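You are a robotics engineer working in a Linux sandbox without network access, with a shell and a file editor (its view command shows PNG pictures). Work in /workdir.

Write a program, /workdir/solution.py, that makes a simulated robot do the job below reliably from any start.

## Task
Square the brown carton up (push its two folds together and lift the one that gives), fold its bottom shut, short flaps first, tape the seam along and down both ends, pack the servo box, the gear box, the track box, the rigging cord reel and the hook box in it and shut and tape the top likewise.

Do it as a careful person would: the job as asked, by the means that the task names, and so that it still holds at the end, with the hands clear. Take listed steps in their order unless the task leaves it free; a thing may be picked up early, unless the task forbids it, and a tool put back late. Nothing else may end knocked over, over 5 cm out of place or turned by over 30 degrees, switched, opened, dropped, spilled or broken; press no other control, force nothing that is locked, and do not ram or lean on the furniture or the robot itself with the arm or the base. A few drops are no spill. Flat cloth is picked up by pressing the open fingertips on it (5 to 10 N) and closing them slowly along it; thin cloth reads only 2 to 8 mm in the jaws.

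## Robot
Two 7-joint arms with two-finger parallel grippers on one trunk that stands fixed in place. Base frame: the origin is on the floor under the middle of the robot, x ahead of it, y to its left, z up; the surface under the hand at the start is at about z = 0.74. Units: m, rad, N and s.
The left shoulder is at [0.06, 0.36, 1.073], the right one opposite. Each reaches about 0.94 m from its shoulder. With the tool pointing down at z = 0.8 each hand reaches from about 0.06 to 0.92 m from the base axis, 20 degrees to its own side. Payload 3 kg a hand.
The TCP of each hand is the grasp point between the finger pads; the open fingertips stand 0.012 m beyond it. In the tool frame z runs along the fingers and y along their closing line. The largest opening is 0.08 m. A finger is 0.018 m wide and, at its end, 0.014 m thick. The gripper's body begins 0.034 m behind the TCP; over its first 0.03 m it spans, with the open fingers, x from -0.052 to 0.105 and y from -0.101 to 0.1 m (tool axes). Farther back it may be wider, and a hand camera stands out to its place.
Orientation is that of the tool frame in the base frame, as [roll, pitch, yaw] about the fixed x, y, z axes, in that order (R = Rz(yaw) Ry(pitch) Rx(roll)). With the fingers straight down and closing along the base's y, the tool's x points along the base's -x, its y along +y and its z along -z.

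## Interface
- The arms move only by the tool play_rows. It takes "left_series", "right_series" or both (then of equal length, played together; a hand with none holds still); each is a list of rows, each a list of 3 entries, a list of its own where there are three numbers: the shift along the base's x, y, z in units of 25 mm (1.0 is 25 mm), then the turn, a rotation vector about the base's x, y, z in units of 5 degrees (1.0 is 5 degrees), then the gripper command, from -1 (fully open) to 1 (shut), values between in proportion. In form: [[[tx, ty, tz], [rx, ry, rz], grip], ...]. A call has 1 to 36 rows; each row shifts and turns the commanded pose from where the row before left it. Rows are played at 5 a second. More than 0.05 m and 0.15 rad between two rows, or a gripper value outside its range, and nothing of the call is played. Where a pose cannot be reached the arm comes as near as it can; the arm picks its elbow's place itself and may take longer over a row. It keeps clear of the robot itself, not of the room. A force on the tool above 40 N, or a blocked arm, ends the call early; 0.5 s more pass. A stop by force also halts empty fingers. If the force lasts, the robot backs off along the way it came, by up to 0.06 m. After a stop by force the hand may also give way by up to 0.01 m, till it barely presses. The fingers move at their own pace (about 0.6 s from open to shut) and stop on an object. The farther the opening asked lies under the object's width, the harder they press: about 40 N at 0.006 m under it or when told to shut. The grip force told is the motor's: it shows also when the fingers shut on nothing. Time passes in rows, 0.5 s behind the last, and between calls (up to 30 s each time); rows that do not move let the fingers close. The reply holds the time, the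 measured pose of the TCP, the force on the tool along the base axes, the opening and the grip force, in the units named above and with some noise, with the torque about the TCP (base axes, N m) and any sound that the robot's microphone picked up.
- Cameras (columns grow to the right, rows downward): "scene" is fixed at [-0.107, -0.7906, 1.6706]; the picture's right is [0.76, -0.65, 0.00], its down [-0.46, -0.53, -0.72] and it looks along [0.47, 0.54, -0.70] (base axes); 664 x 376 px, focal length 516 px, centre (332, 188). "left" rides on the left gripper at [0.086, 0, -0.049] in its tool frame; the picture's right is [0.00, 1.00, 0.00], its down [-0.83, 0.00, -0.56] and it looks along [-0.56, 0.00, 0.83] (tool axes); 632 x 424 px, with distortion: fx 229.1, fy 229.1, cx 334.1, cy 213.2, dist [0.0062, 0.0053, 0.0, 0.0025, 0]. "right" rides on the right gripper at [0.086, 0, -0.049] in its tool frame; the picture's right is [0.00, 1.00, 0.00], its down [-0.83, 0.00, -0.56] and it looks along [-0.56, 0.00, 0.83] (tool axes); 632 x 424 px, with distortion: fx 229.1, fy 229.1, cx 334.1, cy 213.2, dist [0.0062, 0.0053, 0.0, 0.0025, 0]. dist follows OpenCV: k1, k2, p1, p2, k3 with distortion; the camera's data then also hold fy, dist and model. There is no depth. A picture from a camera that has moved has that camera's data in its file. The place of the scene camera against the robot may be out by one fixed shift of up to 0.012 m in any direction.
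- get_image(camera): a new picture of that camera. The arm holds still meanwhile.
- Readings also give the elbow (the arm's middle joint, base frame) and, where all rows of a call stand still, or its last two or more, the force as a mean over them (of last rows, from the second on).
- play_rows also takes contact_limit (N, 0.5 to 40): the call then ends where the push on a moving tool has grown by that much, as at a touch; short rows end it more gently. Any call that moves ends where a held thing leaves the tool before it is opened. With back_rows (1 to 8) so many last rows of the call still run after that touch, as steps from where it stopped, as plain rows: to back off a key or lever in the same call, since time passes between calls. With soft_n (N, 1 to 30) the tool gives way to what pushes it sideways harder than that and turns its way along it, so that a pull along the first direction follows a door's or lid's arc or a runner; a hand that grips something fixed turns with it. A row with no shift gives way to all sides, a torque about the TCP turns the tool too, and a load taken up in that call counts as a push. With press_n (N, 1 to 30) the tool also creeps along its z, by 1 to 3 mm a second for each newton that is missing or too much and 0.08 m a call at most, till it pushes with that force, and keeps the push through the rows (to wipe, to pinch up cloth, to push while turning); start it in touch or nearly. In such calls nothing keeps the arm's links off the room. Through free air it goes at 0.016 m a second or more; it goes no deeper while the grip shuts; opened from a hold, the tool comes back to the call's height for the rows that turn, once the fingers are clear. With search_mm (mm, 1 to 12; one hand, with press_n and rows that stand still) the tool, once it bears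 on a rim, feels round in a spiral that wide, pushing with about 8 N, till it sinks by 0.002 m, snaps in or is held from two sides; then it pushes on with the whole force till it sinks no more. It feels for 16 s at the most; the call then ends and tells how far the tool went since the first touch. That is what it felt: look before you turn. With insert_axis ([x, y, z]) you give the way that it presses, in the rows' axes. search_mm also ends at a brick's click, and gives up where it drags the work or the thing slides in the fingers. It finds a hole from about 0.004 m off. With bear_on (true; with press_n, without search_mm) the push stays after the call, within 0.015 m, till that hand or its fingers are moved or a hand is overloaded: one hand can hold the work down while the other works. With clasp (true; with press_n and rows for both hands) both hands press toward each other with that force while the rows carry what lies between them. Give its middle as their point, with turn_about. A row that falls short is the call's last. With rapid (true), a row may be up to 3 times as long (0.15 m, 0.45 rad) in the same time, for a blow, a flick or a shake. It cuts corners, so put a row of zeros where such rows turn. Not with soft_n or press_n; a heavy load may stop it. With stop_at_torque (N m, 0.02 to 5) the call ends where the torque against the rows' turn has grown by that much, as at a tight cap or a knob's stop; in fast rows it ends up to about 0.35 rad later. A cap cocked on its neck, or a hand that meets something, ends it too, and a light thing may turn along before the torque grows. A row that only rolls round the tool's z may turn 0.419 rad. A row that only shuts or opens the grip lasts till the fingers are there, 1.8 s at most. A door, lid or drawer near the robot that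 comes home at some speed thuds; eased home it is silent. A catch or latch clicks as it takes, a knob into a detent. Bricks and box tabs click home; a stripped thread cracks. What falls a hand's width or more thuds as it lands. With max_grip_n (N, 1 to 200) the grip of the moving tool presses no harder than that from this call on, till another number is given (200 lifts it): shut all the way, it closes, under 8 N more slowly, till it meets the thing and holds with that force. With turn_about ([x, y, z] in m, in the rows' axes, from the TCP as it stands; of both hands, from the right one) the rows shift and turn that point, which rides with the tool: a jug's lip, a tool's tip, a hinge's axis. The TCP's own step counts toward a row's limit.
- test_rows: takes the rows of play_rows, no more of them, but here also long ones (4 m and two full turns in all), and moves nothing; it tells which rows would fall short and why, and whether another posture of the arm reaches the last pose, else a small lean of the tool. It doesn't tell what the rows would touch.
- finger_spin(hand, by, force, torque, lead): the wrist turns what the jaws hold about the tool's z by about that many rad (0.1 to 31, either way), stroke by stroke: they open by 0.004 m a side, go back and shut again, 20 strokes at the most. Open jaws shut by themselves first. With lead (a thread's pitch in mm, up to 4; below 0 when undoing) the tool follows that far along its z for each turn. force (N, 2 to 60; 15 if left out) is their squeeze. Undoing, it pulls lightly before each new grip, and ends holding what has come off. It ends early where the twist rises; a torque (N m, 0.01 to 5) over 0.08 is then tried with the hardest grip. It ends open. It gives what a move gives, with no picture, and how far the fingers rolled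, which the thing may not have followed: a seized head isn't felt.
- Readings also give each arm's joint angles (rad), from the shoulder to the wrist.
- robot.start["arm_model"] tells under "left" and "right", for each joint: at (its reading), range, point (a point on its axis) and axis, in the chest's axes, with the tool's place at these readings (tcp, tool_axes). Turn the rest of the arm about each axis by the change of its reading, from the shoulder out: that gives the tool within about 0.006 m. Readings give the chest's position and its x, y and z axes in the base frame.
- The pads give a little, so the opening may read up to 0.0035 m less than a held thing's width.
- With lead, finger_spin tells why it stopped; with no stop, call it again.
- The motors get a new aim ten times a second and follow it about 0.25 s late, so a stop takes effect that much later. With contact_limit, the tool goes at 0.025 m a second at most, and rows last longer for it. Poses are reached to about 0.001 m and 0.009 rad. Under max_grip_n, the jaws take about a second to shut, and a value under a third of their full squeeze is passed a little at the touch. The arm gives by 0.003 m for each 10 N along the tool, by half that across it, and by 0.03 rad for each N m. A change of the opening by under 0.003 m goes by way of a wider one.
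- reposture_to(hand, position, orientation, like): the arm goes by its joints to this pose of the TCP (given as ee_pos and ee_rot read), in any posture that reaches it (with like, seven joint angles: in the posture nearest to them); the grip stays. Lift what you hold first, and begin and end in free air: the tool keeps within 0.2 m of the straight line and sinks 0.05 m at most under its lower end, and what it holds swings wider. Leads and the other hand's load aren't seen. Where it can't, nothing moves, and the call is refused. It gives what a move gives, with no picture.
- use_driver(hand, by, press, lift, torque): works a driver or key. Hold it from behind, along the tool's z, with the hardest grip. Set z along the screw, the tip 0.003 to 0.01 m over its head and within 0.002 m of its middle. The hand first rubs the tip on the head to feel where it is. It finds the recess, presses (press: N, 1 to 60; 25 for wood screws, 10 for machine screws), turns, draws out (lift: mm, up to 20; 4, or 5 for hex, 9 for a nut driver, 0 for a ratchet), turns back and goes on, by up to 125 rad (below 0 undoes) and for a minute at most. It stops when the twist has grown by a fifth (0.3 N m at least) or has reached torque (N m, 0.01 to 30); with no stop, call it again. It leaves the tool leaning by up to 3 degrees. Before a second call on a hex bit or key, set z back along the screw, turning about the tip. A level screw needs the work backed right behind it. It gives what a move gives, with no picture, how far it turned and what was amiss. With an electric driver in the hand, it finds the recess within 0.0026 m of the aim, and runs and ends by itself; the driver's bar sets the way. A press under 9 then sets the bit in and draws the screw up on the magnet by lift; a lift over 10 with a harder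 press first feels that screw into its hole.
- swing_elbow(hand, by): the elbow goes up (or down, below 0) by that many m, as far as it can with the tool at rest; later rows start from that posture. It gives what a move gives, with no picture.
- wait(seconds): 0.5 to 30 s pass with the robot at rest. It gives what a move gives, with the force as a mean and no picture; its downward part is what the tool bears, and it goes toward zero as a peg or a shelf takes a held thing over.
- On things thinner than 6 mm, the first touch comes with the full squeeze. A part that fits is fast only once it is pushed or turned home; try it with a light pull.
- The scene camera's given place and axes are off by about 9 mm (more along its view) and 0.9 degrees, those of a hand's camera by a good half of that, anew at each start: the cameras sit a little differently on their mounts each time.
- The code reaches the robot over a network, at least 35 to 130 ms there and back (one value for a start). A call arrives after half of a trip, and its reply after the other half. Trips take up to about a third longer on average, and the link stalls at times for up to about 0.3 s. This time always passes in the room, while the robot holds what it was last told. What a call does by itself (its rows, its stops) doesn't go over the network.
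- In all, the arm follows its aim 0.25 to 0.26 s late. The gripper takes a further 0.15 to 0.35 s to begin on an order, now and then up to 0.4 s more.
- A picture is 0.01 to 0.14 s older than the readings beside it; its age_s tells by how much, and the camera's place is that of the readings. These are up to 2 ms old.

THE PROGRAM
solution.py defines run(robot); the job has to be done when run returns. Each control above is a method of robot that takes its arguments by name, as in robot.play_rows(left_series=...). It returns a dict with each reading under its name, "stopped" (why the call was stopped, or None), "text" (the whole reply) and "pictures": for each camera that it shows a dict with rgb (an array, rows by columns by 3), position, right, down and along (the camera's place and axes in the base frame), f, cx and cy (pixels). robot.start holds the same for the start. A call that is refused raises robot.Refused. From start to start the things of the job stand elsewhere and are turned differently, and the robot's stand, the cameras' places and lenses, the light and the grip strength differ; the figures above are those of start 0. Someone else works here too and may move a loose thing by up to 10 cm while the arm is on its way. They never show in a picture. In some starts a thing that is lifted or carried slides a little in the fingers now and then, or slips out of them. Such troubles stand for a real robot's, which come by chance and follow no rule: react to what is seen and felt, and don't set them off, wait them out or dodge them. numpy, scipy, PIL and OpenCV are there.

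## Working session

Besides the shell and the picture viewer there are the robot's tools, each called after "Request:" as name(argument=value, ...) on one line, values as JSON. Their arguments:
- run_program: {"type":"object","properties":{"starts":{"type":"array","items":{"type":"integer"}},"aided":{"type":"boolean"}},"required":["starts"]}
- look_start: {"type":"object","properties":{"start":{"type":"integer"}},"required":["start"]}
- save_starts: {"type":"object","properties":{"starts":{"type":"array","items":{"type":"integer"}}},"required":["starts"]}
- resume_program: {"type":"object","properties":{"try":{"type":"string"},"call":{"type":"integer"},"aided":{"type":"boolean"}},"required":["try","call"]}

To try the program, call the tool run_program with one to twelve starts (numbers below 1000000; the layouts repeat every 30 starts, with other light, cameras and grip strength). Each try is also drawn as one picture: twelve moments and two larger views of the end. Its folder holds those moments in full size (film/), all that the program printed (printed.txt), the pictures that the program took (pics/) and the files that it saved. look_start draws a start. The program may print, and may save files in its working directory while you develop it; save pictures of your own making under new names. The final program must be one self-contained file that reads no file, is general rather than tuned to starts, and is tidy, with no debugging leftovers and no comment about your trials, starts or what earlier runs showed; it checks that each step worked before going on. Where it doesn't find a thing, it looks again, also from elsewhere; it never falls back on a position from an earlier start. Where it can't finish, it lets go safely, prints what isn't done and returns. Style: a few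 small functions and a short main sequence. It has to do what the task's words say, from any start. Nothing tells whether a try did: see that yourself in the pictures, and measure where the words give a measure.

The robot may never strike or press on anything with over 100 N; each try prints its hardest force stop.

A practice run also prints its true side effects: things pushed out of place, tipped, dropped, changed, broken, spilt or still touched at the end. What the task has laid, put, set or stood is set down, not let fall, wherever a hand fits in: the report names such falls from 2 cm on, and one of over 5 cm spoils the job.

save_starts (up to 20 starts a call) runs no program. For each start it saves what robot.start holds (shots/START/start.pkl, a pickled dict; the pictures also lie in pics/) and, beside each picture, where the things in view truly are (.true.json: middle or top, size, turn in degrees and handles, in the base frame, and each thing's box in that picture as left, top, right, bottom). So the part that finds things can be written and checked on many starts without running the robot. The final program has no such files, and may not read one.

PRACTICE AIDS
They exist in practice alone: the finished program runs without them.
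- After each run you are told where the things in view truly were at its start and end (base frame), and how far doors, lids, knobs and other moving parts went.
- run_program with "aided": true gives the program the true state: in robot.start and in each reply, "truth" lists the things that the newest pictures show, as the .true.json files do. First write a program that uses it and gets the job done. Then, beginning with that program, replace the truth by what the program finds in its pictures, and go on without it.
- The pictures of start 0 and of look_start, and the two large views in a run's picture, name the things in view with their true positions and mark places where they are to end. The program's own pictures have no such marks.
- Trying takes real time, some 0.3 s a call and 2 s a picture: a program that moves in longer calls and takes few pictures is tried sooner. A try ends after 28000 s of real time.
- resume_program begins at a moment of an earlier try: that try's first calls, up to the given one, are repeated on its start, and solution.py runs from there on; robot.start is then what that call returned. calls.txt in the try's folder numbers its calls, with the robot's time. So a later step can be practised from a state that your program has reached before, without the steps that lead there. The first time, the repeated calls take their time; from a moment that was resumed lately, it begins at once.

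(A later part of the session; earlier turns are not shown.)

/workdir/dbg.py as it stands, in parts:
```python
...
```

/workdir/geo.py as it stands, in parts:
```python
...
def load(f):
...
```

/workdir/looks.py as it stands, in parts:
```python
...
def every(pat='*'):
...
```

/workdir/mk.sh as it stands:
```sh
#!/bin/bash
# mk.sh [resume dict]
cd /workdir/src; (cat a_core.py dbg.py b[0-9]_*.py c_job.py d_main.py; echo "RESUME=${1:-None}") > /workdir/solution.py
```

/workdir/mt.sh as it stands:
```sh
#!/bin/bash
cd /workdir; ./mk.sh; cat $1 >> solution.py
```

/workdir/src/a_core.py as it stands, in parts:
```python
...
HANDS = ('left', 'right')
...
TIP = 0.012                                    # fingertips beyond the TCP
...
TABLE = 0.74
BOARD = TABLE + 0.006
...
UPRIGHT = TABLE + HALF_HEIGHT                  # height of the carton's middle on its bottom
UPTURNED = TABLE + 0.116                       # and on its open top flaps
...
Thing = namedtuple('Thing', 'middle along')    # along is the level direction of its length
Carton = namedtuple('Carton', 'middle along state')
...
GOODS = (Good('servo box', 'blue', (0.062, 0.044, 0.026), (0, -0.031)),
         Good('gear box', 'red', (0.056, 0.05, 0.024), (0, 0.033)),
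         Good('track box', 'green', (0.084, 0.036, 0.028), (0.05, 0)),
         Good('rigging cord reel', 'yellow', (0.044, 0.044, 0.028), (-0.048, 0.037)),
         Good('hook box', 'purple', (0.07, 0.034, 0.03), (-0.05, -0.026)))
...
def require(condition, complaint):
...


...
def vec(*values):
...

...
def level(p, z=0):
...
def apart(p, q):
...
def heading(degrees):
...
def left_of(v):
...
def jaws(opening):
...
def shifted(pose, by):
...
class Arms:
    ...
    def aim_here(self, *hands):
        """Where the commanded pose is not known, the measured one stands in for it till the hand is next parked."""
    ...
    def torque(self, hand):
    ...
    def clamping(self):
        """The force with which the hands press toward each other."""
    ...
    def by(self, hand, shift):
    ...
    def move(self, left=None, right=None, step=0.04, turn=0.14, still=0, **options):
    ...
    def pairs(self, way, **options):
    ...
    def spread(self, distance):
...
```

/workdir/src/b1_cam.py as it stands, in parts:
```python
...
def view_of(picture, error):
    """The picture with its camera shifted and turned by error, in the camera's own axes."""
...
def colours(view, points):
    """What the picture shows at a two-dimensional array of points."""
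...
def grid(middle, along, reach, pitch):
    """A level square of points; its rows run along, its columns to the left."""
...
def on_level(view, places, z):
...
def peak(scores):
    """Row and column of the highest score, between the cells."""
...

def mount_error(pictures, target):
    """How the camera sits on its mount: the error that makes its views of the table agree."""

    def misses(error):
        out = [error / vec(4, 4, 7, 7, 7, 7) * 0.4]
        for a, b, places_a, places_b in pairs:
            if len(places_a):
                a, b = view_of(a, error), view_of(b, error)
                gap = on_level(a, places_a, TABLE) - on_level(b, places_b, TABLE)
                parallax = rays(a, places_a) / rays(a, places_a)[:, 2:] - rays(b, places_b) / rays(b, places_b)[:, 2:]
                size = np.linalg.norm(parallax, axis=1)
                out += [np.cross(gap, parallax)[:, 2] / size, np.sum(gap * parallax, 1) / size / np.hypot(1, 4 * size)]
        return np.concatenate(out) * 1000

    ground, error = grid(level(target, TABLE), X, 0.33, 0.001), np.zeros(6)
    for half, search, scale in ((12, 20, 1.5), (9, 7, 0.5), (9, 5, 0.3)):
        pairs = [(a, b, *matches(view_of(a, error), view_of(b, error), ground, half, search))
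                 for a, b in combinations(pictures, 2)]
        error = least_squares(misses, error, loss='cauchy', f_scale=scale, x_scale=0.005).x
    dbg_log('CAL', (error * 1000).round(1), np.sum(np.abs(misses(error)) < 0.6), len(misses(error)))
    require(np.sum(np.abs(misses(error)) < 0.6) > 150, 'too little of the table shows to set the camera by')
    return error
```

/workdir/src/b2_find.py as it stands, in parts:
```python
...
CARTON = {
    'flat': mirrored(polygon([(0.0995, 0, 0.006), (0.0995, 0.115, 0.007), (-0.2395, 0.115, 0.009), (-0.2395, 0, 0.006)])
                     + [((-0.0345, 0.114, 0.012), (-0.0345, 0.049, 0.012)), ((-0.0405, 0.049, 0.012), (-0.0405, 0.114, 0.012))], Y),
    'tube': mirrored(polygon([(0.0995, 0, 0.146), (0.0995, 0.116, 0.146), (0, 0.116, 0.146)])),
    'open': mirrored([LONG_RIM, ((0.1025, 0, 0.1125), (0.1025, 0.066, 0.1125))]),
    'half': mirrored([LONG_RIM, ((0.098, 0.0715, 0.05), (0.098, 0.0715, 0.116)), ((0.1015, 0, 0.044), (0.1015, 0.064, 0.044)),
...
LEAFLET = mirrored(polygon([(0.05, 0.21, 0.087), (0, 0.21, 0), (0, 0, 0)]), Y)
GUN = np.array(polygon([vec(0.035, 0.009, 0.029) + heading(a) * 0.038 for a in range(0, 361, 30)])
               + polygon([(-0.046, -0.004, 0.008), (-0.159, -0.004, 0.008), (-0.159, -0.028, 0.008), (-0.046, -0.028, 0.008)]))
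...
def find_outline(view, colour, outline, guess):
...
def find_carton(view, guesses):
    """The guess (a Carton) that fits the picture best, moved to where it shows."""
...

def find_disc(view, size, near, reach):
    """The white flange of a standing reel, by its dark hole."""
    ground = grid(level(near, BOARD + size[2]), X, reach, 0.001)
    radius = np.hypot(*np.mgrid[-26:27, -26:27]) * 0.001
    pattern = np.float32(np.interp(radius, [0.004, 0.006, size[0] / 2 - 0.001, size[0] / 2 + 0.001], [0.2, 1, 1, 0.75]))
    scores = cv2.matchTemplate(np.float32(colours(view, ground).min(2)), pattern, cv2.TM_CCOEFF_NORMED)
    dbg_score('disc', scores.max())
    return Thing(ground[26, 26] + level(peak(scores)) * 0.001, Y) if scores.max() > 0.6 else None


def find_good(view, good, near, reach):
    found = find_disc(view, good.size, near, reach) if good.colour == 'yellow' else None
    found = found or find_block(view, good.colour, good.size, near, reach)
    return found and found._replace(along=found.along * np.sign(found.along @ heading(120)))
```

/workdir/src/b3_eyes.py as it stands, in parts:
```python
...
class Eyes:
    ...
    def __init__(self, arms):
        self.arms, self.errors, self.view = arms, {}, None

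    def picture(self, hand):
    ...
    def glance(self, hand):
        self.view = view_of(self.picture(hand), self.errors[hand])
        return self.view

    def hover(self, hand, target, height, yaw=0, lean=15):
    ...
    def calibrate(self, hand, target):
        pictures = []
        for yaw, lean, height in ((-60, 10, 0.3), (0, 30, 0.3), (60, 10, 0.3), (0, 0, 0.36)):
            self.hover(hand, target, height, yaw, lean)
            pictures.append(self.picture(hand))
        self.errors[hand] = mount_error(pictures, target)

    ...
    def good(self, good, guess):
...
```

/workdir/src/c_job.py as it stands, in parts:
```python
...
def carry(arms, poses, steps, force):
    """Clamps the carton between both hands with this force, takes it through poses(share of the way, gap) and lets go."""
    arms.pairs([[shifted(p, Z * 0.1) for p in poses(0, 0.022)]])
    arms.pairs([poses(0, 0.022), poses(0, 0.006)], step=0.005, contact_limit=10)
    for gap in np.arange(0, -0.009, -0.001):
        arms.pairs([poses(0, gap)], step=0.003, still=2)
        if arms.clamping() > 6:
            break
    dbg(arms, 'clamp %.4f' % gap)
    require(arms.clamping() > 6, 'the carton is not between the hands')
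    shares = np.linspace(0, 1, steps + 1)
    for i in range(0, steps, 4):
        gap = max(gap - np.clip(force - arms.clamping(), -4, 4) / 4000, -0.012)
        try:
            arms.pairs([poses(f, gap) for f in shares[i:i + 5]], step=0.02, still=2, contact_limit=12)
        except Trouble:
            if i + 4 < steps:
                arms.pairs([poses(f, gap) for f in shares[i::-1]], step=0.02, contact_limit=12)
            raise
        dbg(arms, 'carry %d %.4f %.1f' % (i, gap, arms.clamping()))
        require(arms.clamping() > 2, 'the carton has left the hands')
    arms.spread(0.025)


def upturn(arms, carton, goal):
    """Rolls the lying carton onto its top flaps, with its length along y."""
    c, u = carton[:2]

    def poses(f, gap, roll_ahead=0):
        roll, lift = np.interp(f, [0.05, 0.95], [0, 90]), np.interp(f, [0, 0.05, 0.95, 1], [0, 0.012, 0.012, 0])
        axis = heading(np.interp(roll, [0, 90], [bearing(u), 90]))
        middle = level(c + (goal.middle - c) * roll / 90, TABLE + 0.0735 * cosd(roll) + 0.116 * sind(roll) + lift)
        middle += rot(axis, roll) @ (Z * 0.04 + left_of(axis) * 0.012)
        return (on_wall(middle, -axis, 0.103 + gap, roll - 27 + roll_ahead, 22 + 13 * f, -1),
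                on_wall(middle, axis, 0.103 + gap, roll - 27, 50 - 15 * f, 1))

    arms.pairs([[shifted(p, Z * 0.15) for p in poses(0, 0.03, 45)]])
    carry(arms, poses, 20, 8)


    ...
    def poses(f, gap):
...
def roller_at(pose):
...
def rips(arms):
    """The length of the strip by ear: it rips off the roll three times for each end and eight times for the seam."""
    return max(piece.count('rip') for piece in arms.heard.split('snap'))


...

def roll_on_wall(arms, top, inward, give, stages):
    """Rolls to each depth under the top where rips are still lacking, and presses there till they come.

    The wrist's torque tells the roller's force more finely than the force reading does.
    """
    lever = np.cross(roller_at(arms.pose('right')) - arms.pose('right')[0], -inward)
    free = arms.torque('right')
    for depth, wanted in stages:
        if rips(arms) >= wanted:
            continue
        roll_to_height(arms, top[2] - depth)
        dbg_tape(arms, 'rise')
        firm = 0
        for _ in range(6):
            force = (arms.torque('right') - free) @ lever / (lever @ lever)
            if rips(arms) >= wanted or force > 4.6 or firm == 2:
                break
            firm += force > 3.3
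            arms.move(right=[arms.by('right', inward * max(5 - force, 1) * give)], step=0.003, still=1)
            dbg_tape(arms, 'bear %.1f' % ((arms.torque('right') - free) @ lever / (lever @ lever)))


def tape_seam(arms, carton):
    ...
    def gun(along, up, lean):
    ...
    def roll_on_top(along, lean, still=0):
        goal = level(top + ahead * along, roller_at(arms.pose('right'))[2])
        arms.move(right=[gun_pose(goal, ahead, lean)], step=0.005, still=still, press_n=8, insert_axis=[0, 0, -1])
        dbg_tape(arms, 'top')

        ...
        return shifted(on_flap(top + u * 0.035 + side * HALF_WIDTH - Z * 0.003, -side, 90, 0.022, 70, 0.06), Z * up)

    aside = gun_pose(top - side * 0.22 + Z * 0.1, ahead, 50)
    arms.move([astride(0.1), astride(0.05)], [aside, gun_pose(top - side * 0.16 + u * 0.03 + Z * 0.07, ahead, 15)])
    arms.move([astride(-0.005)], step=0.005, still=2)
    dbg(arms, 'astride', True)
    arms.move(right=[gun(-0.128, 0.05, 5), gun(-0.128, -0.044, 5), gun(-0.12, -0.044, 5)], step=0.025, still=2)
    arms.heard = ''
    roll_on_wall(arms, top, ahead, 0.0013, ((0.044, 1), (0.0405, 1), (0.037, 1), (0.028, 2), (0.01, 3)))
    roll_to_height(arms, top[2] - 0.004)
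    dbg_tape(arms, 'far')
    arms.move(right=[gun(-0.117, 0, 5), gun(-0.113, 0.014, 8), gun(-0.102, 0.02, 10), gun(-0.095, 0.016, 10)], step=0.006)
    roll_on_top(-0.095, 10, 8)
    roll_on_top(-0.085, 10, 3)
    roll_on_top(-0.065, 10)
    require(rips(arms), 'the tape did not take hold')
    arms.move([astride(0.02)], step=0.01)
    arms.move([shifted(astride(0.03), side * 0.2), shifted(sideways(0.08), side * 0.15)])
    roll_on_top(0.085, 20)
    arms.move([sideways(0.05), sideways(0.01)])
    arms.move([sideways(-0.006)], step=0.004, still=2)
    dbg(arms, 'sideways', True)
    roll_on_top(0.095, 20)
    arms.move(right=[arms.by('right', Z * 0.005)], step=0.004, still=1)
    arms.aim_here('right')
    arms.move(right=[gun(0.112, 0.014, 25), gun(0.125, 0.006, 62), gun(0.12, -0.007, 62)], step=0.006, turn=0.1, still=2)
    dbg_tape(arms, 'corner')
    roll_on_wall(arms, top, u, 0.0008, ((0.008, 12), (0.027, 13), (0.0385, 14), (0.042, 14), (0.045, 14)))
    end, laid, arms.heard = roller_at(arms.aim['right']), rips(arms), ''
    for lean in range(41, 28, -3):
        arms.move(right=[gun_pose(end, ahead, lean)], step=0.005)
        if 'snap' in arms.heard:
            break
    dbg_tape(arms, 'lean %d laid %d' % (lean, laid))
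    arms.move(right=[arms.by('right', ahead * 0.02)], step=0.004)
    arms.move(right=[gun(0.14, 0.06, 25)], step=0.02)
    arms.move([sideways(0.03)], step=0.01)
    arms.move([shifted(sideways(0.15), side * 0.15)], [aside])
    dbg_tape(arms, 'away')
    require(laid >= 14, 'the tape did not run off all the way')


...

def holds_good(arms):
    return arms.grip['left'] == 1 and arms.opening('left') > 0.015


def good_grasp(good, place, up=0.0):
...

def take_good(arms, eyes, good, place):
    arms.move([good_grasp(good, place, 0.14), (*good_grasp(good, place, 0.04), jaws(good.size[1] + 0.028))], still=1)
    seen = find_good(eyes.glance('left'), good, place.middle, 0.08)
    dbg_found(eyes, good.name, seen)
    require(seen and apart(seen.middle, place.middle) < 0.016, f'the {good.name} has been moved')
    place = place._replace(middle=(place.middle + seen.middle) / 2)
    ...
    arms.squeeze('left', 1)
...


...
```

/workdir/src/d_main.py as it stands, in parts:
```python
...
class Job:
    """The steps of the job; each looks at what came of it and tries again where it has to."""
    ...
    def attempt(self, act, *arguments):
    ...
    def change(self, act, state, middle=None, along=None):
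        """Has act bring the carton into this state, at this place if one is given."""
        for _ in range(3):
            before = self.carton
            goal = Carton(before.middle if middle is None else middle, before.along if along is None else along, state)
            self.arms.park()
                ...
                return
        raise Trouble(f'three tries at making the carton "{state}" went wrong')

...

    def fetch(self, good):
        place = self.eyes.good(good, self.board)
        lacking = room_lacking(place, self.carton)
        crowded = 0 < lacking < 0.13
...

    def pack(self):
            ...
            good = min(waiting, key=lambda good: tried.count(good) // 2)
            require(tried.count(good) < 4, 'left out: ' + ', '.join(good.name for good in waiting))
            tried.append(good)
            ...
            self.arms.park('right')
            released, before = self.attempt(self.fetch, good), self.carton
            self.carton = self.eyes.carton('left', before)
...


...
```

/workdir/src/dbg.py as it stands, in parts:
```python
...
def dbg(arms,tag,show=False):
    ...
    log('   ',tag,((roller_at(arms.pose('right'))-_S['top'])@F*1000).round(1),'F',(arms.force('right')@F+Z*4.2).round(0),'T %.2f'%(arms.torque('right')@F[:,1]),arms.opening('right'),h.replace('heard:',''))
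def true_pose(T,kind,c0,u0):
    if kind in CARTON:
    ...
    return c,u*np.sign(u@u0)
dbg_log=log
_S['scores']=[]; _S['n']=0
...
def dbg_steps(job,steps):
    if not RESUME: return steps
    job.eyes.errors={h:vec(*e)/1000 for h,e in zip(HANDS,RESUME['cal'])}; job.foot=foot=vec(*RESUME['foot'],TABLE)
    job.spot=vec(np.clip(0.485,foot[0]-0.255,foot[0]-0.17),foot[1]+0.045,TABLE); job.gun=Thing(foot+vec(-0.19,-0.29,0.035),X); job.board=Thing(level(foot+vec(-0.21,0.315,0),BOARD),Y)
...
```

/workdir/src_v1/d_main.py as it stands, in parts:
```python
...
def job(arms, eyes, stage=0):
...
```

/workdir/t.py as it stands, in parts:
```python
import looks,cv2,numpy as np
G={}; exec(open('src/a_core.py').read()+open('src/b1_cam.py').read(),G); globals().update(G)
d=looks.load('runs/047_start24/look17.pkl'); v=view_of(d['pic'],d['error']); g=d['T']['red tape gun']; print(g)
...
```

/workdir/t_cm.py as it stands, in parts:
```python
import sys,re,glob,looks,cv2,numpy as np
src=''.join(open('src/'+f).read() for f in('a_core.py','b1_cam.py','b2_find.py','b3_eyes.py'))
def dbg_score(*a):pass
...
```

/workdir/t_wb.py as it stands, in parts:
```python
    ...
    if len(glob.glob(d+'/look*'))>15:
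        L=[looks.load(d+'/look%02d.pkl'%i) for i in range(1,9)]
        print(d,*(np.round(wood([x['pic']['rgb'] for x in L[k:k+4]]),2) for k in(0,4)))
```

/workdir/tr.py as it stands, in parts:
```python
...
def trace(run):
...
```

View /workdir/v/a.png

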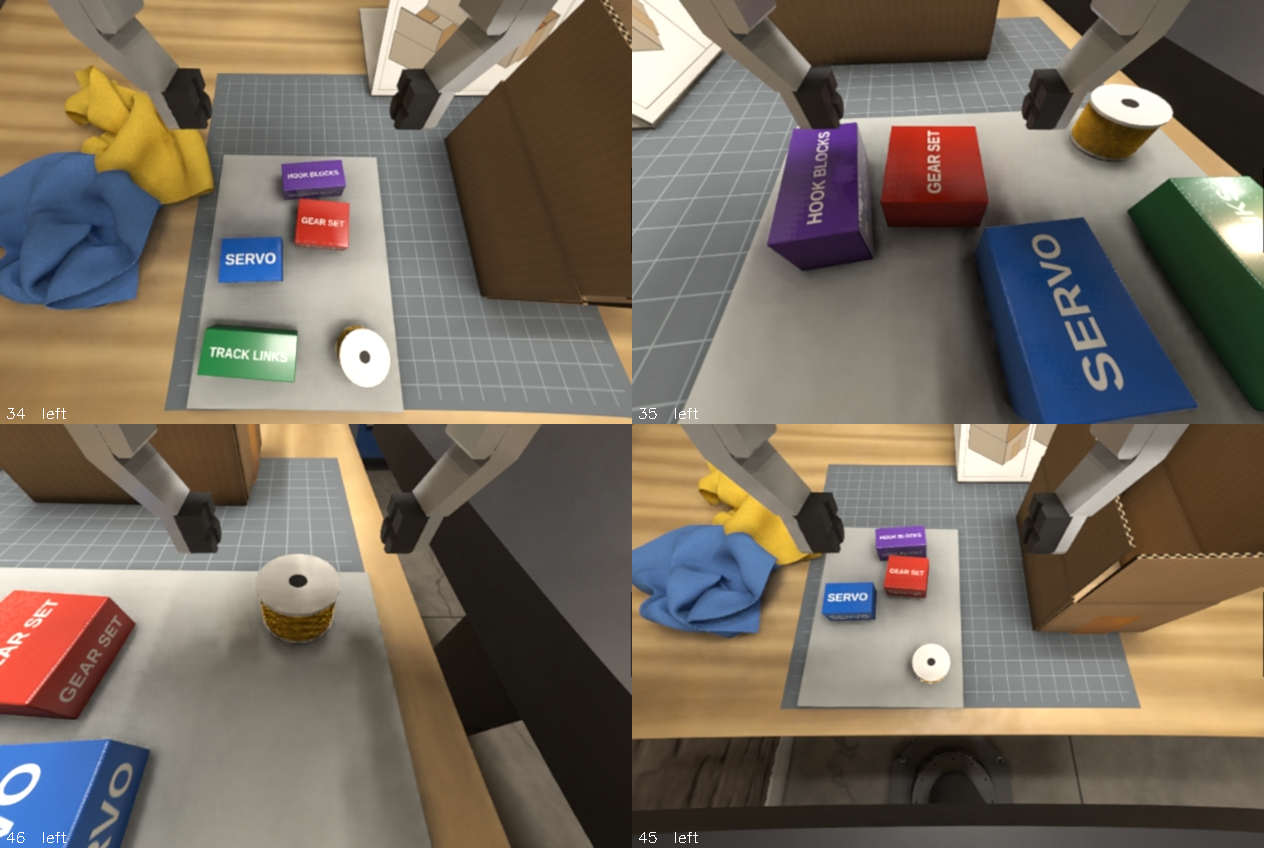

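```bash
cd /workdir && awk '/LOOK27 /,/LOOK31 /' runs/057_start86/log.txt | cut -c1-150; awk '/t=1006/{f=1} f' runs/057_start86/log.txt | head -5 | cut -c1-150; grep -B7 "t=1006" runs/057_start86/log.txt | cut -c1-150; grep -E "gun [0-9]" runs/057_*/log.txt | cut -c1-70; grep -E "CAL|leaflet" runs/057_start86/log.txt runs/057_start60/log.txt
```

```text
LOOK27 t=531 r taped 0.536 -0.075 38 err -1.7 -0.6 -0.2 | taped 1.82 0.92, taped 1.82 0.92 
  posture t=537 [ 0.7  -0.08 -0.38] [ 0.08 -0.13 -0.24]
[clamp -0.0010] t=549 [0.493, -0.016, 0.856] -142.0 90 89.6 L [-4.  6.  1.] R [ 5. -5.  1.]
[carry 0 -0.0018 8.2] t=554 [0.497, -0.006, 0.892] -174.0 90 89.6 L [-1.  8. -1.] R [ 1. -8. -0.]
[carry 4 -0.0022 9.1] t=557 [0.501, -0.008, 0.913] 170.0 91 89.6 L [ 2.  9. -1.] R [-2. -9. -0.]
[carry 8 -0.0025 8.7] t=559 [0.503, -0.009, 0.913] 170.0 91 89.6 L [ 1.  8. -0.] R [-1. -9. -1.]
[carry 12 -0.0028 10.2] t=561 [0.504, -0.009, 0.911] 170.0 90 89.6 L [ 2. 10. -1.] R [ -2. -10.   0.]
[carry 16 -0.0028 9.4] t=563 [0.504, -0.01, 0.908] 170.0 90 89.6 L [ 2.  9. -0.] R [-1. -9. -1.]
[carry 20 -0.0029 9.5] t=565 [0.502, -0.009, 0.907] -10.0 90 89.6 L [ 2.  9. -0.] R [-2. -9. -0.]
[carry 24 -0.0030 10.7] t=567 [0.5, -0.009, 0.905] -10.0 90 89.6 L [ 2. 11. -1.] R [ -2. -10.  -0.]
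[carry 28 -0.0029 8.9] t=569 [0.495, -0.008, 0.895] -7.0 90 89.6 L [ 1.  9. -1.] R [-1. -9. -0.]
[carry 32 -0.0032 10.9] t=571 [0.487, -0.007, 0.873] -3.0 90 89.6 L [-0. 11. -0.] R [  1. -11.  -0.]
  TXT t=576 ["stopped in row 10 (right hand): the force on the tool changed by as much as was asked; the commanded pose now lies on the row's line, as
[MISHAP stopped in row 10 (right hand): the force on the tool changed by as much as was asked; the commanded pose now lies on the row's line, as far a
  TXT t=581 ['heard: thud']
  posture t=583 [ 0.19 -0.07  0.11] [ 0.   -0.13 -0.17]
  posture t=584 [ 0.19 -0.07  0.11] [ 0.   -0.12 -0.17]
LOOK28 t=588 r open 0.420 -0.069 5 err 2.2 0.8 1.6 | taped 1.20 0.00, open 1.17 
LOOK29 t=590 r open 0.419 -0.068 4 err 1.0 1.9 0.9 | open 1.89, taped 1.88 0.00 
[pinch 0.0031] t=604 [0.412, 0.003, 0.788] 4.0 90 89.0 L [ 0. -0. -0.] R [ 0.  0. -0.]
LOOK30 t=615 r open 0.483 -0.078 0 err 2.2 1.2 0.4 | open 1.86, open 1.86 
LOOK31 t=621 l servo box 0.484 0.248 94 err -0.0 -1.0 0.4 |  
  TXT t=1006 ['heard: snap, rip, snap, rip, snap, rip, snap, rip']
    lean 41 laid 13 [111.7  -1.2 -42.5] F [ 3. -1.  0.] T 0.84 0.0219  snap, rip, snap, rip, snap, rip, snap, rip
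    away [   0.2 -220.1   97.4] F [ 0. -0. -1.] T 0.22 0.022 
  TXT t=1021 ["stopped in row 18 (right hand): the force on the tool changed by as much as was asked; the commanded pose now lies on the row's line, a
[gun down] t=1021 [0.489, -0.021, 0.787] 38.0 90  L [ 0. -0. -0.] R [ 0. -1. -2.]
    bear 3.9 [113.6   0.3  -9.9] F [ 4. -0.  0.] T 0.70 0.0216  rip
    bear 5.0 [112.7   0.3 -10.7] F [ 6. -1.  0.] T 0.82 0.0216 
    rise [112.7  -0.2 -25. ] F [ 3.  1. -0.] T 0.53 0.0216  rip
    bear 4.9 [112.5  -0.5 -26.8] F [ 6. -0.  1.] T 0.82 0.0216 
    rise [112.   -1.1 -40.2] F [5. 1. 0.] T 0.87 0.0216  rip
    rise [111.6  -1.3 -41.9] F [7. 0. 0.] T 0.94 0.0216 
    rise [111.5  -1.8 -43.9] F [6. 0. 0.] T 0.84 0.0216 
  TXT t=1006 ['heard: snap, rip, snap, rip, snap, rip, snap, rip']
runs/057_start60/log.txt:LOOK17 t=266 r tape gun 0.467 -0.465 -1 err -
runs/057_start60/log.txt:LOOK18 t=269 r tape gun 0.463 -0.464 -1 err -
runs/057_start60/log.txt:[gun 0.0218 13N] t=277 [0.471, -0.066, 0.856]
runs/057_start60/log.txt:LOOK21 t=394 r tape gun 0.467 -0.463 -0 err 0
runs/057_start60/log.txt:LOOK22 t=397 r tape gun 0.461 -0.462 -0 err -
runs/057_start60/log.txt:[gun 0.0218 13N] t=404 [0.471, -0.066, 0.856]
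runs/057_start74/log.txt:LOOK17 t=275 r tape gun 0.568 -0.548 0 err -0
runs/057_start74/log.txt:LOOK18 t=277 r tape gun 0.564 -0.548 0 err -4
runs/057_start74/log.txt:[gun 0.0223 14N] t=284 [0.498, -0.163, 0.856]
runs/057_start74/log.txt:LOOK27 t=338 r tape gun 0.568 -0.546 1 err -0
runs/057_start74/log.txt:LOOK28 t=341 r tape gun 0.564 -0.547 0 err -4
runs/057_start74/log.txt:[gun 0.0221 14N] t=349 [0.498, -0.163, 0.856]
runs/057_start74/log.txt:LOOK30 t=371 r tape gun 0.549 -0.557 3 err 0.
runs/057_start74/log.txt:LOOK31 t=373 r tape gun 0.544 -0.558 2 err -5
runs/057_start74/log.txt:[gun 0.0222 14N] t=381 [0.498, -0.163, 0.856]
runs/057_start77/log.txt:LOOK16 t=260 r tape gun 0.551 -0.460 -12 err 
runs/057_start77/log.txt:LOOK17 t=263 r tape gun 0.541 -0.454 -11 err 
runs/057_start77/log.txt:[gun 0.0220 14N] t=271 [0.497, -0.07, 0.856] 
runs/057_start77/log.txt:LOOK20 t=384 r tape gun 0.549 -0.459 -12 err 
runs/057_start77/log.txt:LOOK21 t=387 r tape gun 0.540 -0.454 -10 err 
runs/057_start77/log.txt:[gun 0.0220 14N] t=395 [0.497, -0.07, 0.856] 
runs/057_start77/log.txt:LOOK24 t=514 r tape gun 0.549 -0.460 -12 err 
runs/057_start77/log.txt:LOOK25 t=516 r tape gun 0.541 -0.456 -11 err 
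runs/057_start77/log.txt:[gun 0.0220 14N] t=524 [0.499, -0.071, 0.856]
runs/057_start86/log.txt:LOOK17 t=265 r tape gun 0.507 -0.383 -8 err -
runs/057_start86/log.txt:LOOK18 t=267 r tape gun 0.503 -0.381 -8 err -
runs/057_start86/log.txt:[gun 0.0220 11N] t=275 [0.491, -0.015, 0.856]
runs/057_start86/log.txt:LOOK21 t=388 r tape gun 0.509 -0.383 -7 err -
runs/057_start86/log.txt:LOOK22 t=391 r tape gun 0.505 -0.383 -7 err -
runs/057_start86/log.txt:[gun 0.0218 11N] t=399 [0.492, -0.015, 0.856]
runs/057_start86/log.txt:LOOK24 t=420 r tape gun 0.495 -0.392 -6 err 1
runs/057_start86/log.txt:LOOK25 t=422 r tape gun 0.490 -0.391 -6 err -
runs/057_start86/log.txt:[gun 0.0221 11N] t=431 [0.492, -0.015, 0.856]
runs/057_start86/log.txt:LOOK55 t=917 r tape gun 0.508 -0.380 -6 err 0
runs/057_start86/log.txt:LOOK56 t=919 r tape gun 0.503 -0.380 -6 err -
runs/057_start86/log.txt:[gun 0.0222 12N] t=928 [0.487, -0.022, 0.787]
runs/057_start86/log.txt:LOOK59 t=1043 r tape gun 0.511 -0.381 -5 err 
runs/057_start86/log.txt:LOOK60 t=1045 r tape gun 0.507 -0.381 -5 err 
runs/057_start86/log.txt:[gun 0.0223 11N] t=1053 [0.489, -0.021, 0.787
runs/057_start86/log.txt:LOOK63 t=1168 r tape gun 0.510 -0.382 -5 err 
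runs/057_start86/log.txt:LOOK64 t=1170 r tape gun 0.507 -0.381 -4 err 
runs/057_start86/log.txt:[gun 0.0223 12N] t=1179 [0.49, -0.022, 0.787]
runs/057_start86/log.txt:CAL [  3.7   0.3 -11.6   3.9   2.9  -3.8] 1073 1374
runs/057_start86/log.txt:CAL [ 2.6  3.3 -7.  -4.3  3.1 -4. ] 664 982
runs/057_start86/log.txt:LOOK9 t=39 r leaflet 0.702 -0.125 0 err -1.1 -0.4 0.5 | white 1.71 
runs/057_start86/log.txt:LOOK10 t=41 r leaflet 0.703 -0.125 0 err -0.1 -0.1 0.3 | white 1.73 
runs/057_start60/log.txt:CAL [ 1.6 -1.8 -1.6  5.2  0.7  1.1] 996 1290
runs/057_start60/log.txt:CAL [-4.3  1.5 -1.   4.6  4.2  6.6] 722 1082
runs/057_start60/log.txt:LOOK9 t=39 r leaflet 0.653 -0.175 -0 err -0.2 -0.2 -0.1 | white 1.67 
runs/057_start60/log.txt:LOOK10 t=41 r leaflet 0.654 -0.175 -0 err 0.4 0.2 -0.4 | white 1.75 
```

```bash
cd /workdir && cat > tw.py <<'E'
import pickle,sys,numpy as np
np.set_printoptions(precision=3,suppress=True,linewidth=200)
f=open('runs/%s/trace.pkl'%sys.argv[1],'rb'); a,b=map(float,sys.argv[2:4])
while 1:
    try: r=pickle.load(f)
    except EOFError: break
    if a<r['time']<b:
        c=[t for t in r.get('truth',[]) if t['name']=='brown carton']
        print(round(r['time'],1),c and (c[0]['centre'],c[0]['yaw'],c[0].get('tilt')),str(r['stopped'])[:30])
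        for h in('left','right'): print('    ',h[0],np.array(r[h+'_ee_pos']),'F',np.round(r[h+'_force']),'T',np.round(r[h+'_wrist_torque'],1),'q',np.round(r[h+'_joint angles'],2),'el',np.array(r[h+'_elbow']))
E
python3 tw.py 057_start86 568 584; echo; t=$(grep "carry 32" runs/057_start60/log.txt | sed 's/.*t=\([0-9]*\).*/\1/'); python3 tw.py 057_start60 $((t-1)) $((t+7)); ls runs/057_start86/film
```

```text
568.7 ([0.495, -0.008, 0.895], -7.0, 90) None
     l [0.495 0.008 0.904] F [2. 8. 0.] T [ 0.  -0.  -0.1] q [ 0.7   0.32 -0.26  2.35  1.87  1.1   0.08] el [0.208 0.259 1.349]
     r [ 0.472 -0.166  0.904] F [-1. -9. -0.] T [-0.   0.   0.1] q [ 0.16  0.11 -0.02  2.66  1.84  1.09 -0.06] el [ 0.176 -0.347  1.379]
570.8 ([0.487, -0.007, 0.873], -3.0, 90) None
     l [0.49  0.009 0.887] F [ 0. 11. -0.] T [ 0.  -0.  -0.1] q [ 0.76  0.3  -0.24  2.31  1.64  0.85  0.69] el [0.197 0.254 1.348]
     r [ 0.482 -0.168  0.886] F [ -0. -11.  -1.] T [0. 0. 0.] q [ 0.2   0.15 -0.    2.53  1.45  0.91  0.58] el [ 0.187 -0.337  1.374]
575.5 ([0.483, -0.009, 0.787], 0.0, 90) stopped in row 10 (right hand)
     l [0.486 0.008 0.799] F [1. 1. 1.] T [-0.  0. -0.] q [ 0.76  0.53 -0.23  2.24  1.84  0.9   0.51] el [0.238 0.216 1.305]
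     r [ 0.485 -0.169  0.801] F [-0. -2.  1.] T [ 0.  0. -0.] q [0.18 0.41 0.   2.42 1.52 0.92 0.39] el [ 0.26  -0.322  1.327]
581.2 ([0.413, 0.002, 0.787], 3.0, 89) None
     l [0.57  0.2   1.121] F [0. 0. 0.] T [-0.  0.  0.] q [ 0.62 -0.08 -0.3   2.03 -0.02  1.19  0.32] el [0.116 0.347 1.394]
     r [ 0.569 -0.451  1.119] F [ 1. -0.  0.] T [-0.  0.  0.] q [ 0.   -0.13 -0.17  2.09 -0.02  1.18 -0.16] el [ 0.101 -0.373  1.399]
582.9 ([0.413, 0.002, 0.787], 3.0, 89) None
     l [0.57 0.2  1.12] F [ 0.  0. -1.] T [-0. -0.  0.] q [ 0.19 -0.07  0.11  2.02  0.01  1.19  0.3 ] el [0.118 0.339 1.394]
     r [ 0.569 -0.451  1.119] F [-0.  0. -1.] T [-0. -0.  0.] q [ 0.   -0.13 -0.17  2.09 -0.02  1.18 -0.16] el [ 0.101 -0.373  1.399]
583.7 ([0.413, 0.002, 0.787], 3.0, 89) None
     l [0.57 0.2  1.12] F [ 1. -0.  0.] T [-0. -0.  0.] q [ 0.19 -0.07  0.11  2.03  0.01  1.19  0.3 ] el [0.118 0.339 1.394]
     r [ 0.57 -0.45  1.12] F [1. 0. 0.] T [-0.  0. -0.] q [ 0.   -0.12 -0.17  2.08 -0.02  1.18 -0.16] el [ 0.102 -0.375  1.399]

545.1 ([0.485, -0.059, 0.874], -3.0, 88) None
     l [ 0.488 -0.042  0.887] F [-2. 12. -1.] T [ 0.  -0.  -0.3] q [0.63 0.35 0.   2.22 1.64 0.74 0.74] el [0.213 0.251 1.343]
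     r [ 0.481 -0.219  0.889] F [  1. -11.  -0.] T [-0.   0.1 -0. ] q [ 0.22  0.12 -0.16  2.55  1.35  0.98  0.57] el [ 0.179 -0.347  1.378]
549.8 ([0.481, -0.059, 0.787], -1.0, 90) None
     l [ 0.484 -0.042  0.799] F [-1.  6.  4.] T [-0.1  0.1 -0.2] q [ 0.64  0.56 -0.    2.15  1.84  0.75  0.53] el [0.249 0.218 1.298]
     r [ 0.483 -0.219  0.8  ] F [  1. -10.   5.] T [ 0.1 -0.1 -0.1] q [ 0.19  0.41 -0.13  2.44  1.46  1.    0.35] el [ 0.258 -0.329  1.33 ]
551.8 ([0.48, -0.059, 0.787], -1.0, 89) None
     l [ 0.483 -0.021  0.798] F [0. 0. 0.] T [ 0.  0. -0.] q [ 0.61  0.54 -0.02  2.19  1.83  0.77  0.5 ] el [0.25  0.229 1.303]
     r [ 0.482 -0.239  0.798] F [-0. -0. -2.] T [-0. -0. -0.] q [ 0.2   0.42 -0.19  2.44  1.42  1.04  0.34] el [ 0.263 -0.335  1.331]
00_0s.png
01_36s.png
02_82s.png
03_123s.png
04_192s.png
05_309s.png
06_431s.png
07_663s.png
08_778s.png
09_928s.png
10_1146s.png
11_1293s.png
```

```bash
cd /workdir && rm -rf src_v5 && cp -r src src_v5 && python3 - <<'E'
def edit(p,*pairs):
    s=open(p).read()
    for a,b in pairs:
        assert s.count(a)==1,(p,a,s.count(a)); s=s.replace(a,b)
    open(p,'w').write(s)
def between(p,a,b):
    s=open(p).read(); i=s.index(a); return s[i:s.index(b,i)]

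edit('src/b1_cam.py',("def mount_error(",'''def colour_gains(pictures):
    """The gains that take out a camera's colour cast, by the table's wood."""
    r, g, b = np.log(np.concatenate([cv2.blur(picture['rgb'], (4, 4)).reshape(-1, 3) for picture in pictures]) + 4.0).T
    wood = (r - b > 0.15) & (np.abs(g - b - 0.45) < 0.35) & (r - g < 0.45) & (g > np.log(70)) & (r < np.log(252))
    require(wood.mean() > 0.05, 'too little of the table shows to set the colours by')
    return np.exp([0.19 - np.median((r - g)[wood]), 0, np.median((g - b)[wood]) - 0.325])


def mount_error('''))
edit('src/b3_eyes.py',
 ("self.arms, self.errors, self.view = arms, {}, None","self.arms, self.errors, self.gains, self.view = arms, {}, {}, None"),
 ("""        self.view = view_of(self.picture(hand), self.errors[hand])
""","""        view = view_of(self.picture(hand), self.errors[hand])
        self.view = view._replace(rgb=np.uint8(np.clip(view.rgb * self.gains[hand], 0, 255)))
"""),
 ("self.errors[hand] = mount_error(pictures, target)","self.errors[hand], self.gains[hand] = mount_error(pictures, target), colour_gains(pictures)"))
edit('src/b2_find.py',(between('src/b2_find.py',"def find_disc","def find_good"),'''def find_disc(view, size, near, reach):
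    """The flange of a standing reel: an evenly pale ring round a dark hole."""
    ground = grid(level(near, BOARD + size[2]), X, reach, 0.001)
    pale = np.float32(colours(view, ground).min(2)) + 8
    radius = np.hypot(*np.mgrid[-17:18, -17:18])
    ring, hole = np.uint8((radius > 10) & (radius < 17)), np.exp(-(radius / 3) ** 2)
    scores = np.log(cv2.erode(pale, ring, borderValue=8) / cv2.filter2D(pale, -1, hole / hole.sum()))
    dbg_score('disc', scores.max())
    return Thing(ground[0, 0] + level(peak(scores)) * 0.001, Y) if scores.max() > 0.4 else None


'''))
edit('src/dbg.py',("job.foot=foot=","job.eyes.gains={h:np.ones(3) for h in HANDS}; job.foot=foot="))

c='src/c_job.py'
edit(c,(between(c,"    shares = np.linspace(0, 1, steps + 1)","def upturn"),'''    shares = np.linspace(0, 1, steps + 1)
    try:
        for i in range(0, steps, 4):
            gap = max(gap - np.clip(force - arms.clamping(), -4, 4) / 4000, -0.012)
            arms.pairs([poses(f, gap) for f in shares[i:i + 5]], step=0.02, still=2, contact_limit=12)
            dbg(arms, 'carry %d %.4f %.1f' % (i, gap, arms.clamping()))
            require(arms.clamping() > 2, 'the carton has left the hands')
    except Trouble:
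        if arms.now['stopped'] and i + 4 < steps:
            arms.pairs([poses(f, gap) for f in shares[i::-1]], step=0.02, contact_limit=12)
        raise
    finally:
        arms.spread(0.025)


'''),
 ('''"""The length of the strip by ear: it rips off the roll three times for each end and eight times for the seam."""''',
  '''"""The length of the strip by ear: rolled slowly, it rips off three times for each end and twelve times for the seam."""'''),
 ('''def roll_on_wall(arms, top, inward, give, stages):
    """Rolls to each depth under the top where rips are still lacking, and presses there till they come.
''','''def roll_on_wall(arms, top, inward, give, laid, stages):
    """Rolls to each depth under the top while the rips due there are lacking, and presses till they come.
'''),
 ("""    for depth, wanted in stages:
        if rips(arms) >= wanted:""","""    for depth, due in stages:
        if rips(arms) >= laid + due:"""),
 ("if rips(arms) >= wanted or force","if rips(arms) >= laid + due or force"),
 ("""((arms.torque('right') - free) @ lever / (lever @ lever)))
""","""((arms.torque('right') - free) @ lever / (lever @ lever)))
    return rips(arms) >= laid + 3
"""),
 ("step=0.005, still=still, press_n=8","step=0.0025, still=still, press_n=8"),
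 ("    roll_on_wall(arms, top, ahead, 0.0013, ((0.044","    far = roll_on_wall(arms, top, ahead, 0.0013, 0, ((0.044"),
 ("""    roll_on_top(-0.095, 10, 8)
    roll_on_top(-0.085, 10, 3)
    roll_on_top(-0.065, 10)
""","""    roll_on_top(-0.094, 10, 8)
    roll_on_top(-0.06, 10)
"""),
 ("roll_on_top(0.085, 20)","roll_on_top(0.075, 20)"),
 ("""    arms.aim_here('right')
    arms.move(right=[gun(0.112""","""    arms.aim_here('right')
    seam = rips(arms)
    arms.move(right=[gun(0.112"""),
 (between(c,"    roll_on_wall(arms, top, u, 0.0008","    for lean in range(41"),
  """    near = roll_on_wall(arms, top, u, 0.0008, seam, ((0.008, 1), (0.027, 2), (0.0385, 3), (0.042, 3), (0.045, 3)))
    end, arms.heard = roller_at(arms.aim['right']), ''
"""),
 ("'lean %d laid %d' % (lean, laid)","'lean %d laid %d' % (lean, seam + 3 * near)"),
 ("require(laid >= 14, ","require(far and seam >= 14 and near, "),
 ("def holds_good(arms):",'''def finger_room(good, place, others):
    """How far the good and the open fingers beside it stay from the other goods, given as (size, place)."""
    length, width = good.size[0] / 2 - 0.005, good.size[1] / 2
    spots = [(a, b) for a in (-length, 0, length) for b in (0.005 - width, width - 0.005)]
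    spots += [(a, side * (width + b)) for a in (-0.009, 0.009) for side in (-1, 1) for b in (0.012, 0.028)]
    points = place.middle + np.array(spots) @ [place.along, left_of(place.along)]
    return min(((np.abs((points - c) @ np.column_stack([u, left_of(u)])) - vec(*size[:2]) / 2).max(1).min()
                for size, (c, u) in others), default=1)


def draw_clear(arms, good, place, others, board):
    """Draws the good by its top to the nearest place that has room for the fingers, rather inward on the board."""
    shifts = grid(0 * X, X, 0.04, 0.005).reshape(-1, 3)
    shift = min(shifts, key=lambda s: np.linalg.norm(s) + 0.3 * apart(place.middle + s, board.middle)
                - 10 * min(finger_room(good, shifted(place, s), others), 0.008))
    dbg_log('DRAW', good.name, finger_room(good, place, others), shift, finger_room(good, shifted(place, shift), others))
    touch = TIP + 0.005
    arms.move([good_grasp(good, place, 0.14), (*good_grasp(good, place, touch + 0.015), jaws(0.004))], still=2)
    arms.move([good_grasp(good, place, touch + 0.001)], step=0.004, still=6, press_n=4)
    arms.move([arms.by('left', shift)], step=0.003, still=1, press_n=4)
    dbg(arms, 'drawn')
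    arms.move([arms.by('left', Z * 0.01), arms.by('left', Z * 0.15)])


def holds_good(arms):'''))
d='src/d_main.py'
edit(d,("""        for _ in range(3):
            before = self.carton""","""        for _ in range(5):
            before = self.carton"""),("three tries at","five tries at"),("tried.count(good) < 4","tried.count(good) < 6"),
 ("""    def fetch(self, good):
        place = self.eyes.good(good, self.board)
""","""    def fetch(self, good, waiting):
        place = self.eyes.good(good, self.board)
        others = [(other.size, find_good(self.eyes.view, other, place.middle, 0.15)) for other in waiting if other != good]
        others = [other for other in others if other[1]]
"""),
 ("""        try:
            take_good(""","""        try:
            if finger_room(good, place, others) < 0.002:
                draw_clear(self.arms, good, place, others, self.board)
                place = self.eyes.good(good, place)
            take_good("""),
 ("self.attempt(self.fetch, good)","self.attempt(self.fetch, good, waiting)"))
E
cat > reg.py <<'E'
# replays the finders on all saved looks, with white balance and optional extra cast
import sys,re,glob,looks,cv2,numpy as np,collections
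src=''.join(open('src/'+f).read() for f in('a_core.py','b1_cam.py','b2_find.py','b3_eyes.py'))
S=[]
def dbg_score(*a): S.append(a)
exec(src); t=open('src/dbg.py').read(); exec(t[t.index('def true_pose'):t.index('dbg_log=log')])
cast=np.exp(vec(*map(float,sys.argv[2].split(',')))) if len(sys.argv)>2 else np.ones(3); only=sys.argv[3].split(',') if len(sys.argv)>3 else None
R=collections.defaultdict(list)
for run in sorted(sum((glob.glob('runs/'+p) for p in sys.argv[1].split(',')),[])):
    if not glob.glob(run+'/log.txt'): continue
    log=open(run+'/log.txt').read()
    if 'CAL' not in log: continue
    def load(i):
        d=looks.load(run+'/look%02d.pkl'%i); d['pic']['rgb']=np.uint8(np.clip(d['pic']['rgb']*cast,0,255)); return d
    G={h:colour_gains([load(i)['pic'] for i in range(k,k+4)]) for h,k in(('left',1),('right',5))}; last={}
    for m in re.finditer(r'LOOK(\d+) t=\d+ \w (.*?) (None|([\d.]+) (-?[\d.]+) (-?\d+)) ',log):
        kind=m[2]; d=load(int(m[1]))
        if d.get('error') is None: continue
        if m[4]: last[kind]=vec(float(m[4]),float(m[5]),0),heading(float(m[6]))
        if kind=='carton': kind='roof'
        if kind not in last or only and not any(o in kind for o in only): continue
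        v=view_of(d['pic'],d['error']); v=v._replace(rgb=np.uint8(np.clip(v.rgb*G[d['hand']],0,255))); c,u=last[kind]; S.clear(); off=vec(.02,-.02,0)
        try: ct,ut=true_pose(d['T'],kind,c,u)
        except KeyError: continue
        if kind in CARTON: f=find_carton(v,[Carton(level(c,TABLE if kind in('flat','tube') else UPTURNED if d['T']['brown carton']['centre'][2]>.82 else UPRIGHT)+off,u,kind)])
        elif kind=='leaflet': f=find_outline(v,'white',LEAFLET,Thing(level(c,TABLE)+off,u))
        elif kind=='tape gun': f=find_outline(v,'red',GUN,Thing(level(c,TABLE+.035)+off,u))
        else: f=find_good(v,[g for g in GOODS if g.name==kind][0],c,.2)
        e=apart(f.middle,ct)*1000 if f else np.nan; sc=S[0][1] if S else 0
        R[kind].append((e,sc,S[0][2] if kind=='taped' else 0))
        if not e<(13 if kind=='tape gun' else 5.5): print('  ',run,m[1],kind,'%.1f'%e,S)
for k,r in R.items(): r=np.array(r,float); print(k,len(r),'miss',np.isnan(r[:,0]).sum(),'err %.1f max %.1f'%(np.nanmean(r[:,0]),np.nanmax(r[:,0])),'score min %.2f med %.2f'%(r[:,1].min(),np.median(r[:,1])),'share %.2f'%r[:,2].min())
E
time python3 reg.py '047*,054*,055*,057*'
```

```text
   runs/047_start0 35 roof 6.7 [('roof', np.float64(1.1204164028167725), False)]
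   runs/047_start0 36 roof 7.1 [('roof', np.float64(1.1117675304412842), False)]
   runs/047_start24 23 tape gun 18.2 [('red', np.float64(1.4318384088967977))]
   runs/047_start24 26 tape gun 17.7 [('red', np.float64(1.4019238509629903))]
leaflet 27 miss 0 err 1.2 max 2.7 score min 1.61 med 1.76 share 0.00
flat 14 miss 0 err 2.5 max 4.0 score min 1.31 med 1.43 share 0.00
tube 13 miss 0 err 3.4 max 4.7 score min 1.39 med 1.67 share 0.00
open 90 miss 0 err 1.6 max 2.9 score min 1.11 med 1.82 share 0.00
half 44 miss 0 err 1.6 max 4.4 score min 1.55 med 1.71 share 0.00
roof 70 miss 0 err 1.5 max 7.1 score min 1.11 med 1.76 share 0.00
tape gun 83 miss 0 err 4.2 max 18.2 score min 1.40 med 1.78 share 0.00
taped 51 miss 0 err 1.8 max 3.3 score min 1.30 med 1.78 share 0.62
servo box 33 miss 0 err 1.1 max 2.4 score min 0.00 med 0.00 share 0.00
gear box 31 miss 0 err 1.0 max 2.7 score min 0.00 med 0.00 share 0.00
track box 30 miss 0 err 1.3 max 2.6 score min 0.00 med 0.00 share 0.00
rigging cord reel 30 miss 0 err 0.9 max 1.4 score min 0.74 med 0.91 share 0.00
hook box 42 miss 0 err 1.6 max 3.7 score min 0.00 med 0.00 share 0.00
real	4m25.217s
user	4m17.256s
sys	0m18.430s
```

```bash
cd /workdir && cat > t_in3.py <<'E'
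import sys,re,glob,looks,cv2,numpy as np
src=''.join(open('src/'+f).read() for f in('a_core.py','b1_cam.py','b2_find.py','b3_eyes.py'))
S=[]
def dbg_score(*a): S.append(a[1])
exec(src); bad=[]
for d in looks.every('05*'):
    if d['hand']!='left' or d.get('error') is None: continue
    v=view_of(d['pic'],d['error']); t=d['T'].get('rigging cord reel'); S.clear()
    near=on_level(v,[[334,150]],BOARD)[0]; f=find_disc(v,GOODS[3].size,near,.22)
    if not f or not t or apart(f.middle,vec(*t['centre']))>.01: bad.append((round(float(S[0]),2),d['file'][13:]))
print(len(bad),sorted(bad)[-6:])
E
python3 t_in3.py; awk '$2>612 && $2<622' runs/057_start60/calls.txt | tr '\n' ';'
cat > t_draw.py <<'E'
def run(robot):
    job=Job(robot); R=dict(cal=[[1.6,-1.8,-1.6,5.2,0.7,1.1],[-4.3,1.5,-1.,4.6,4.2,6.6]],foot=(.654,-.175),carton=(.479,-.13,UPRIGHT,0,'open'),step=0)
    globals()['RESUME']=R; dbg_steps(job,[]); job.change=lambda *a: None
    job.pack()
E
./mt.sh t_draw.py
```

```text
62 [(0.3, '/057_start86/look33.pkl'), (0.31, '/054_start28/look55.pkl'), (0.31, '/055_start12/look28.pkl'), (0.32, '/057_start86/look65.pkl'), (0.33, '/055_start3/look52.pkl'), (0.35, '/057_start86/look61.pkl')]
277 612.9 s reposture_to;278 613.7 s reposture_to;279 616.6 s play_rows;280 616.6 s get_image;281 618.2 s play_rows;282 620.8 s play_rows;283 620.8 s get_image;
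```

```bash
cd /workdir && sed -i 's/if scores.max() > 0.4 else None/if scores.max() > 0.52 else None/' src/b2_find.py && ./mt.sh t_draw.py
```

```text
(no output)
```

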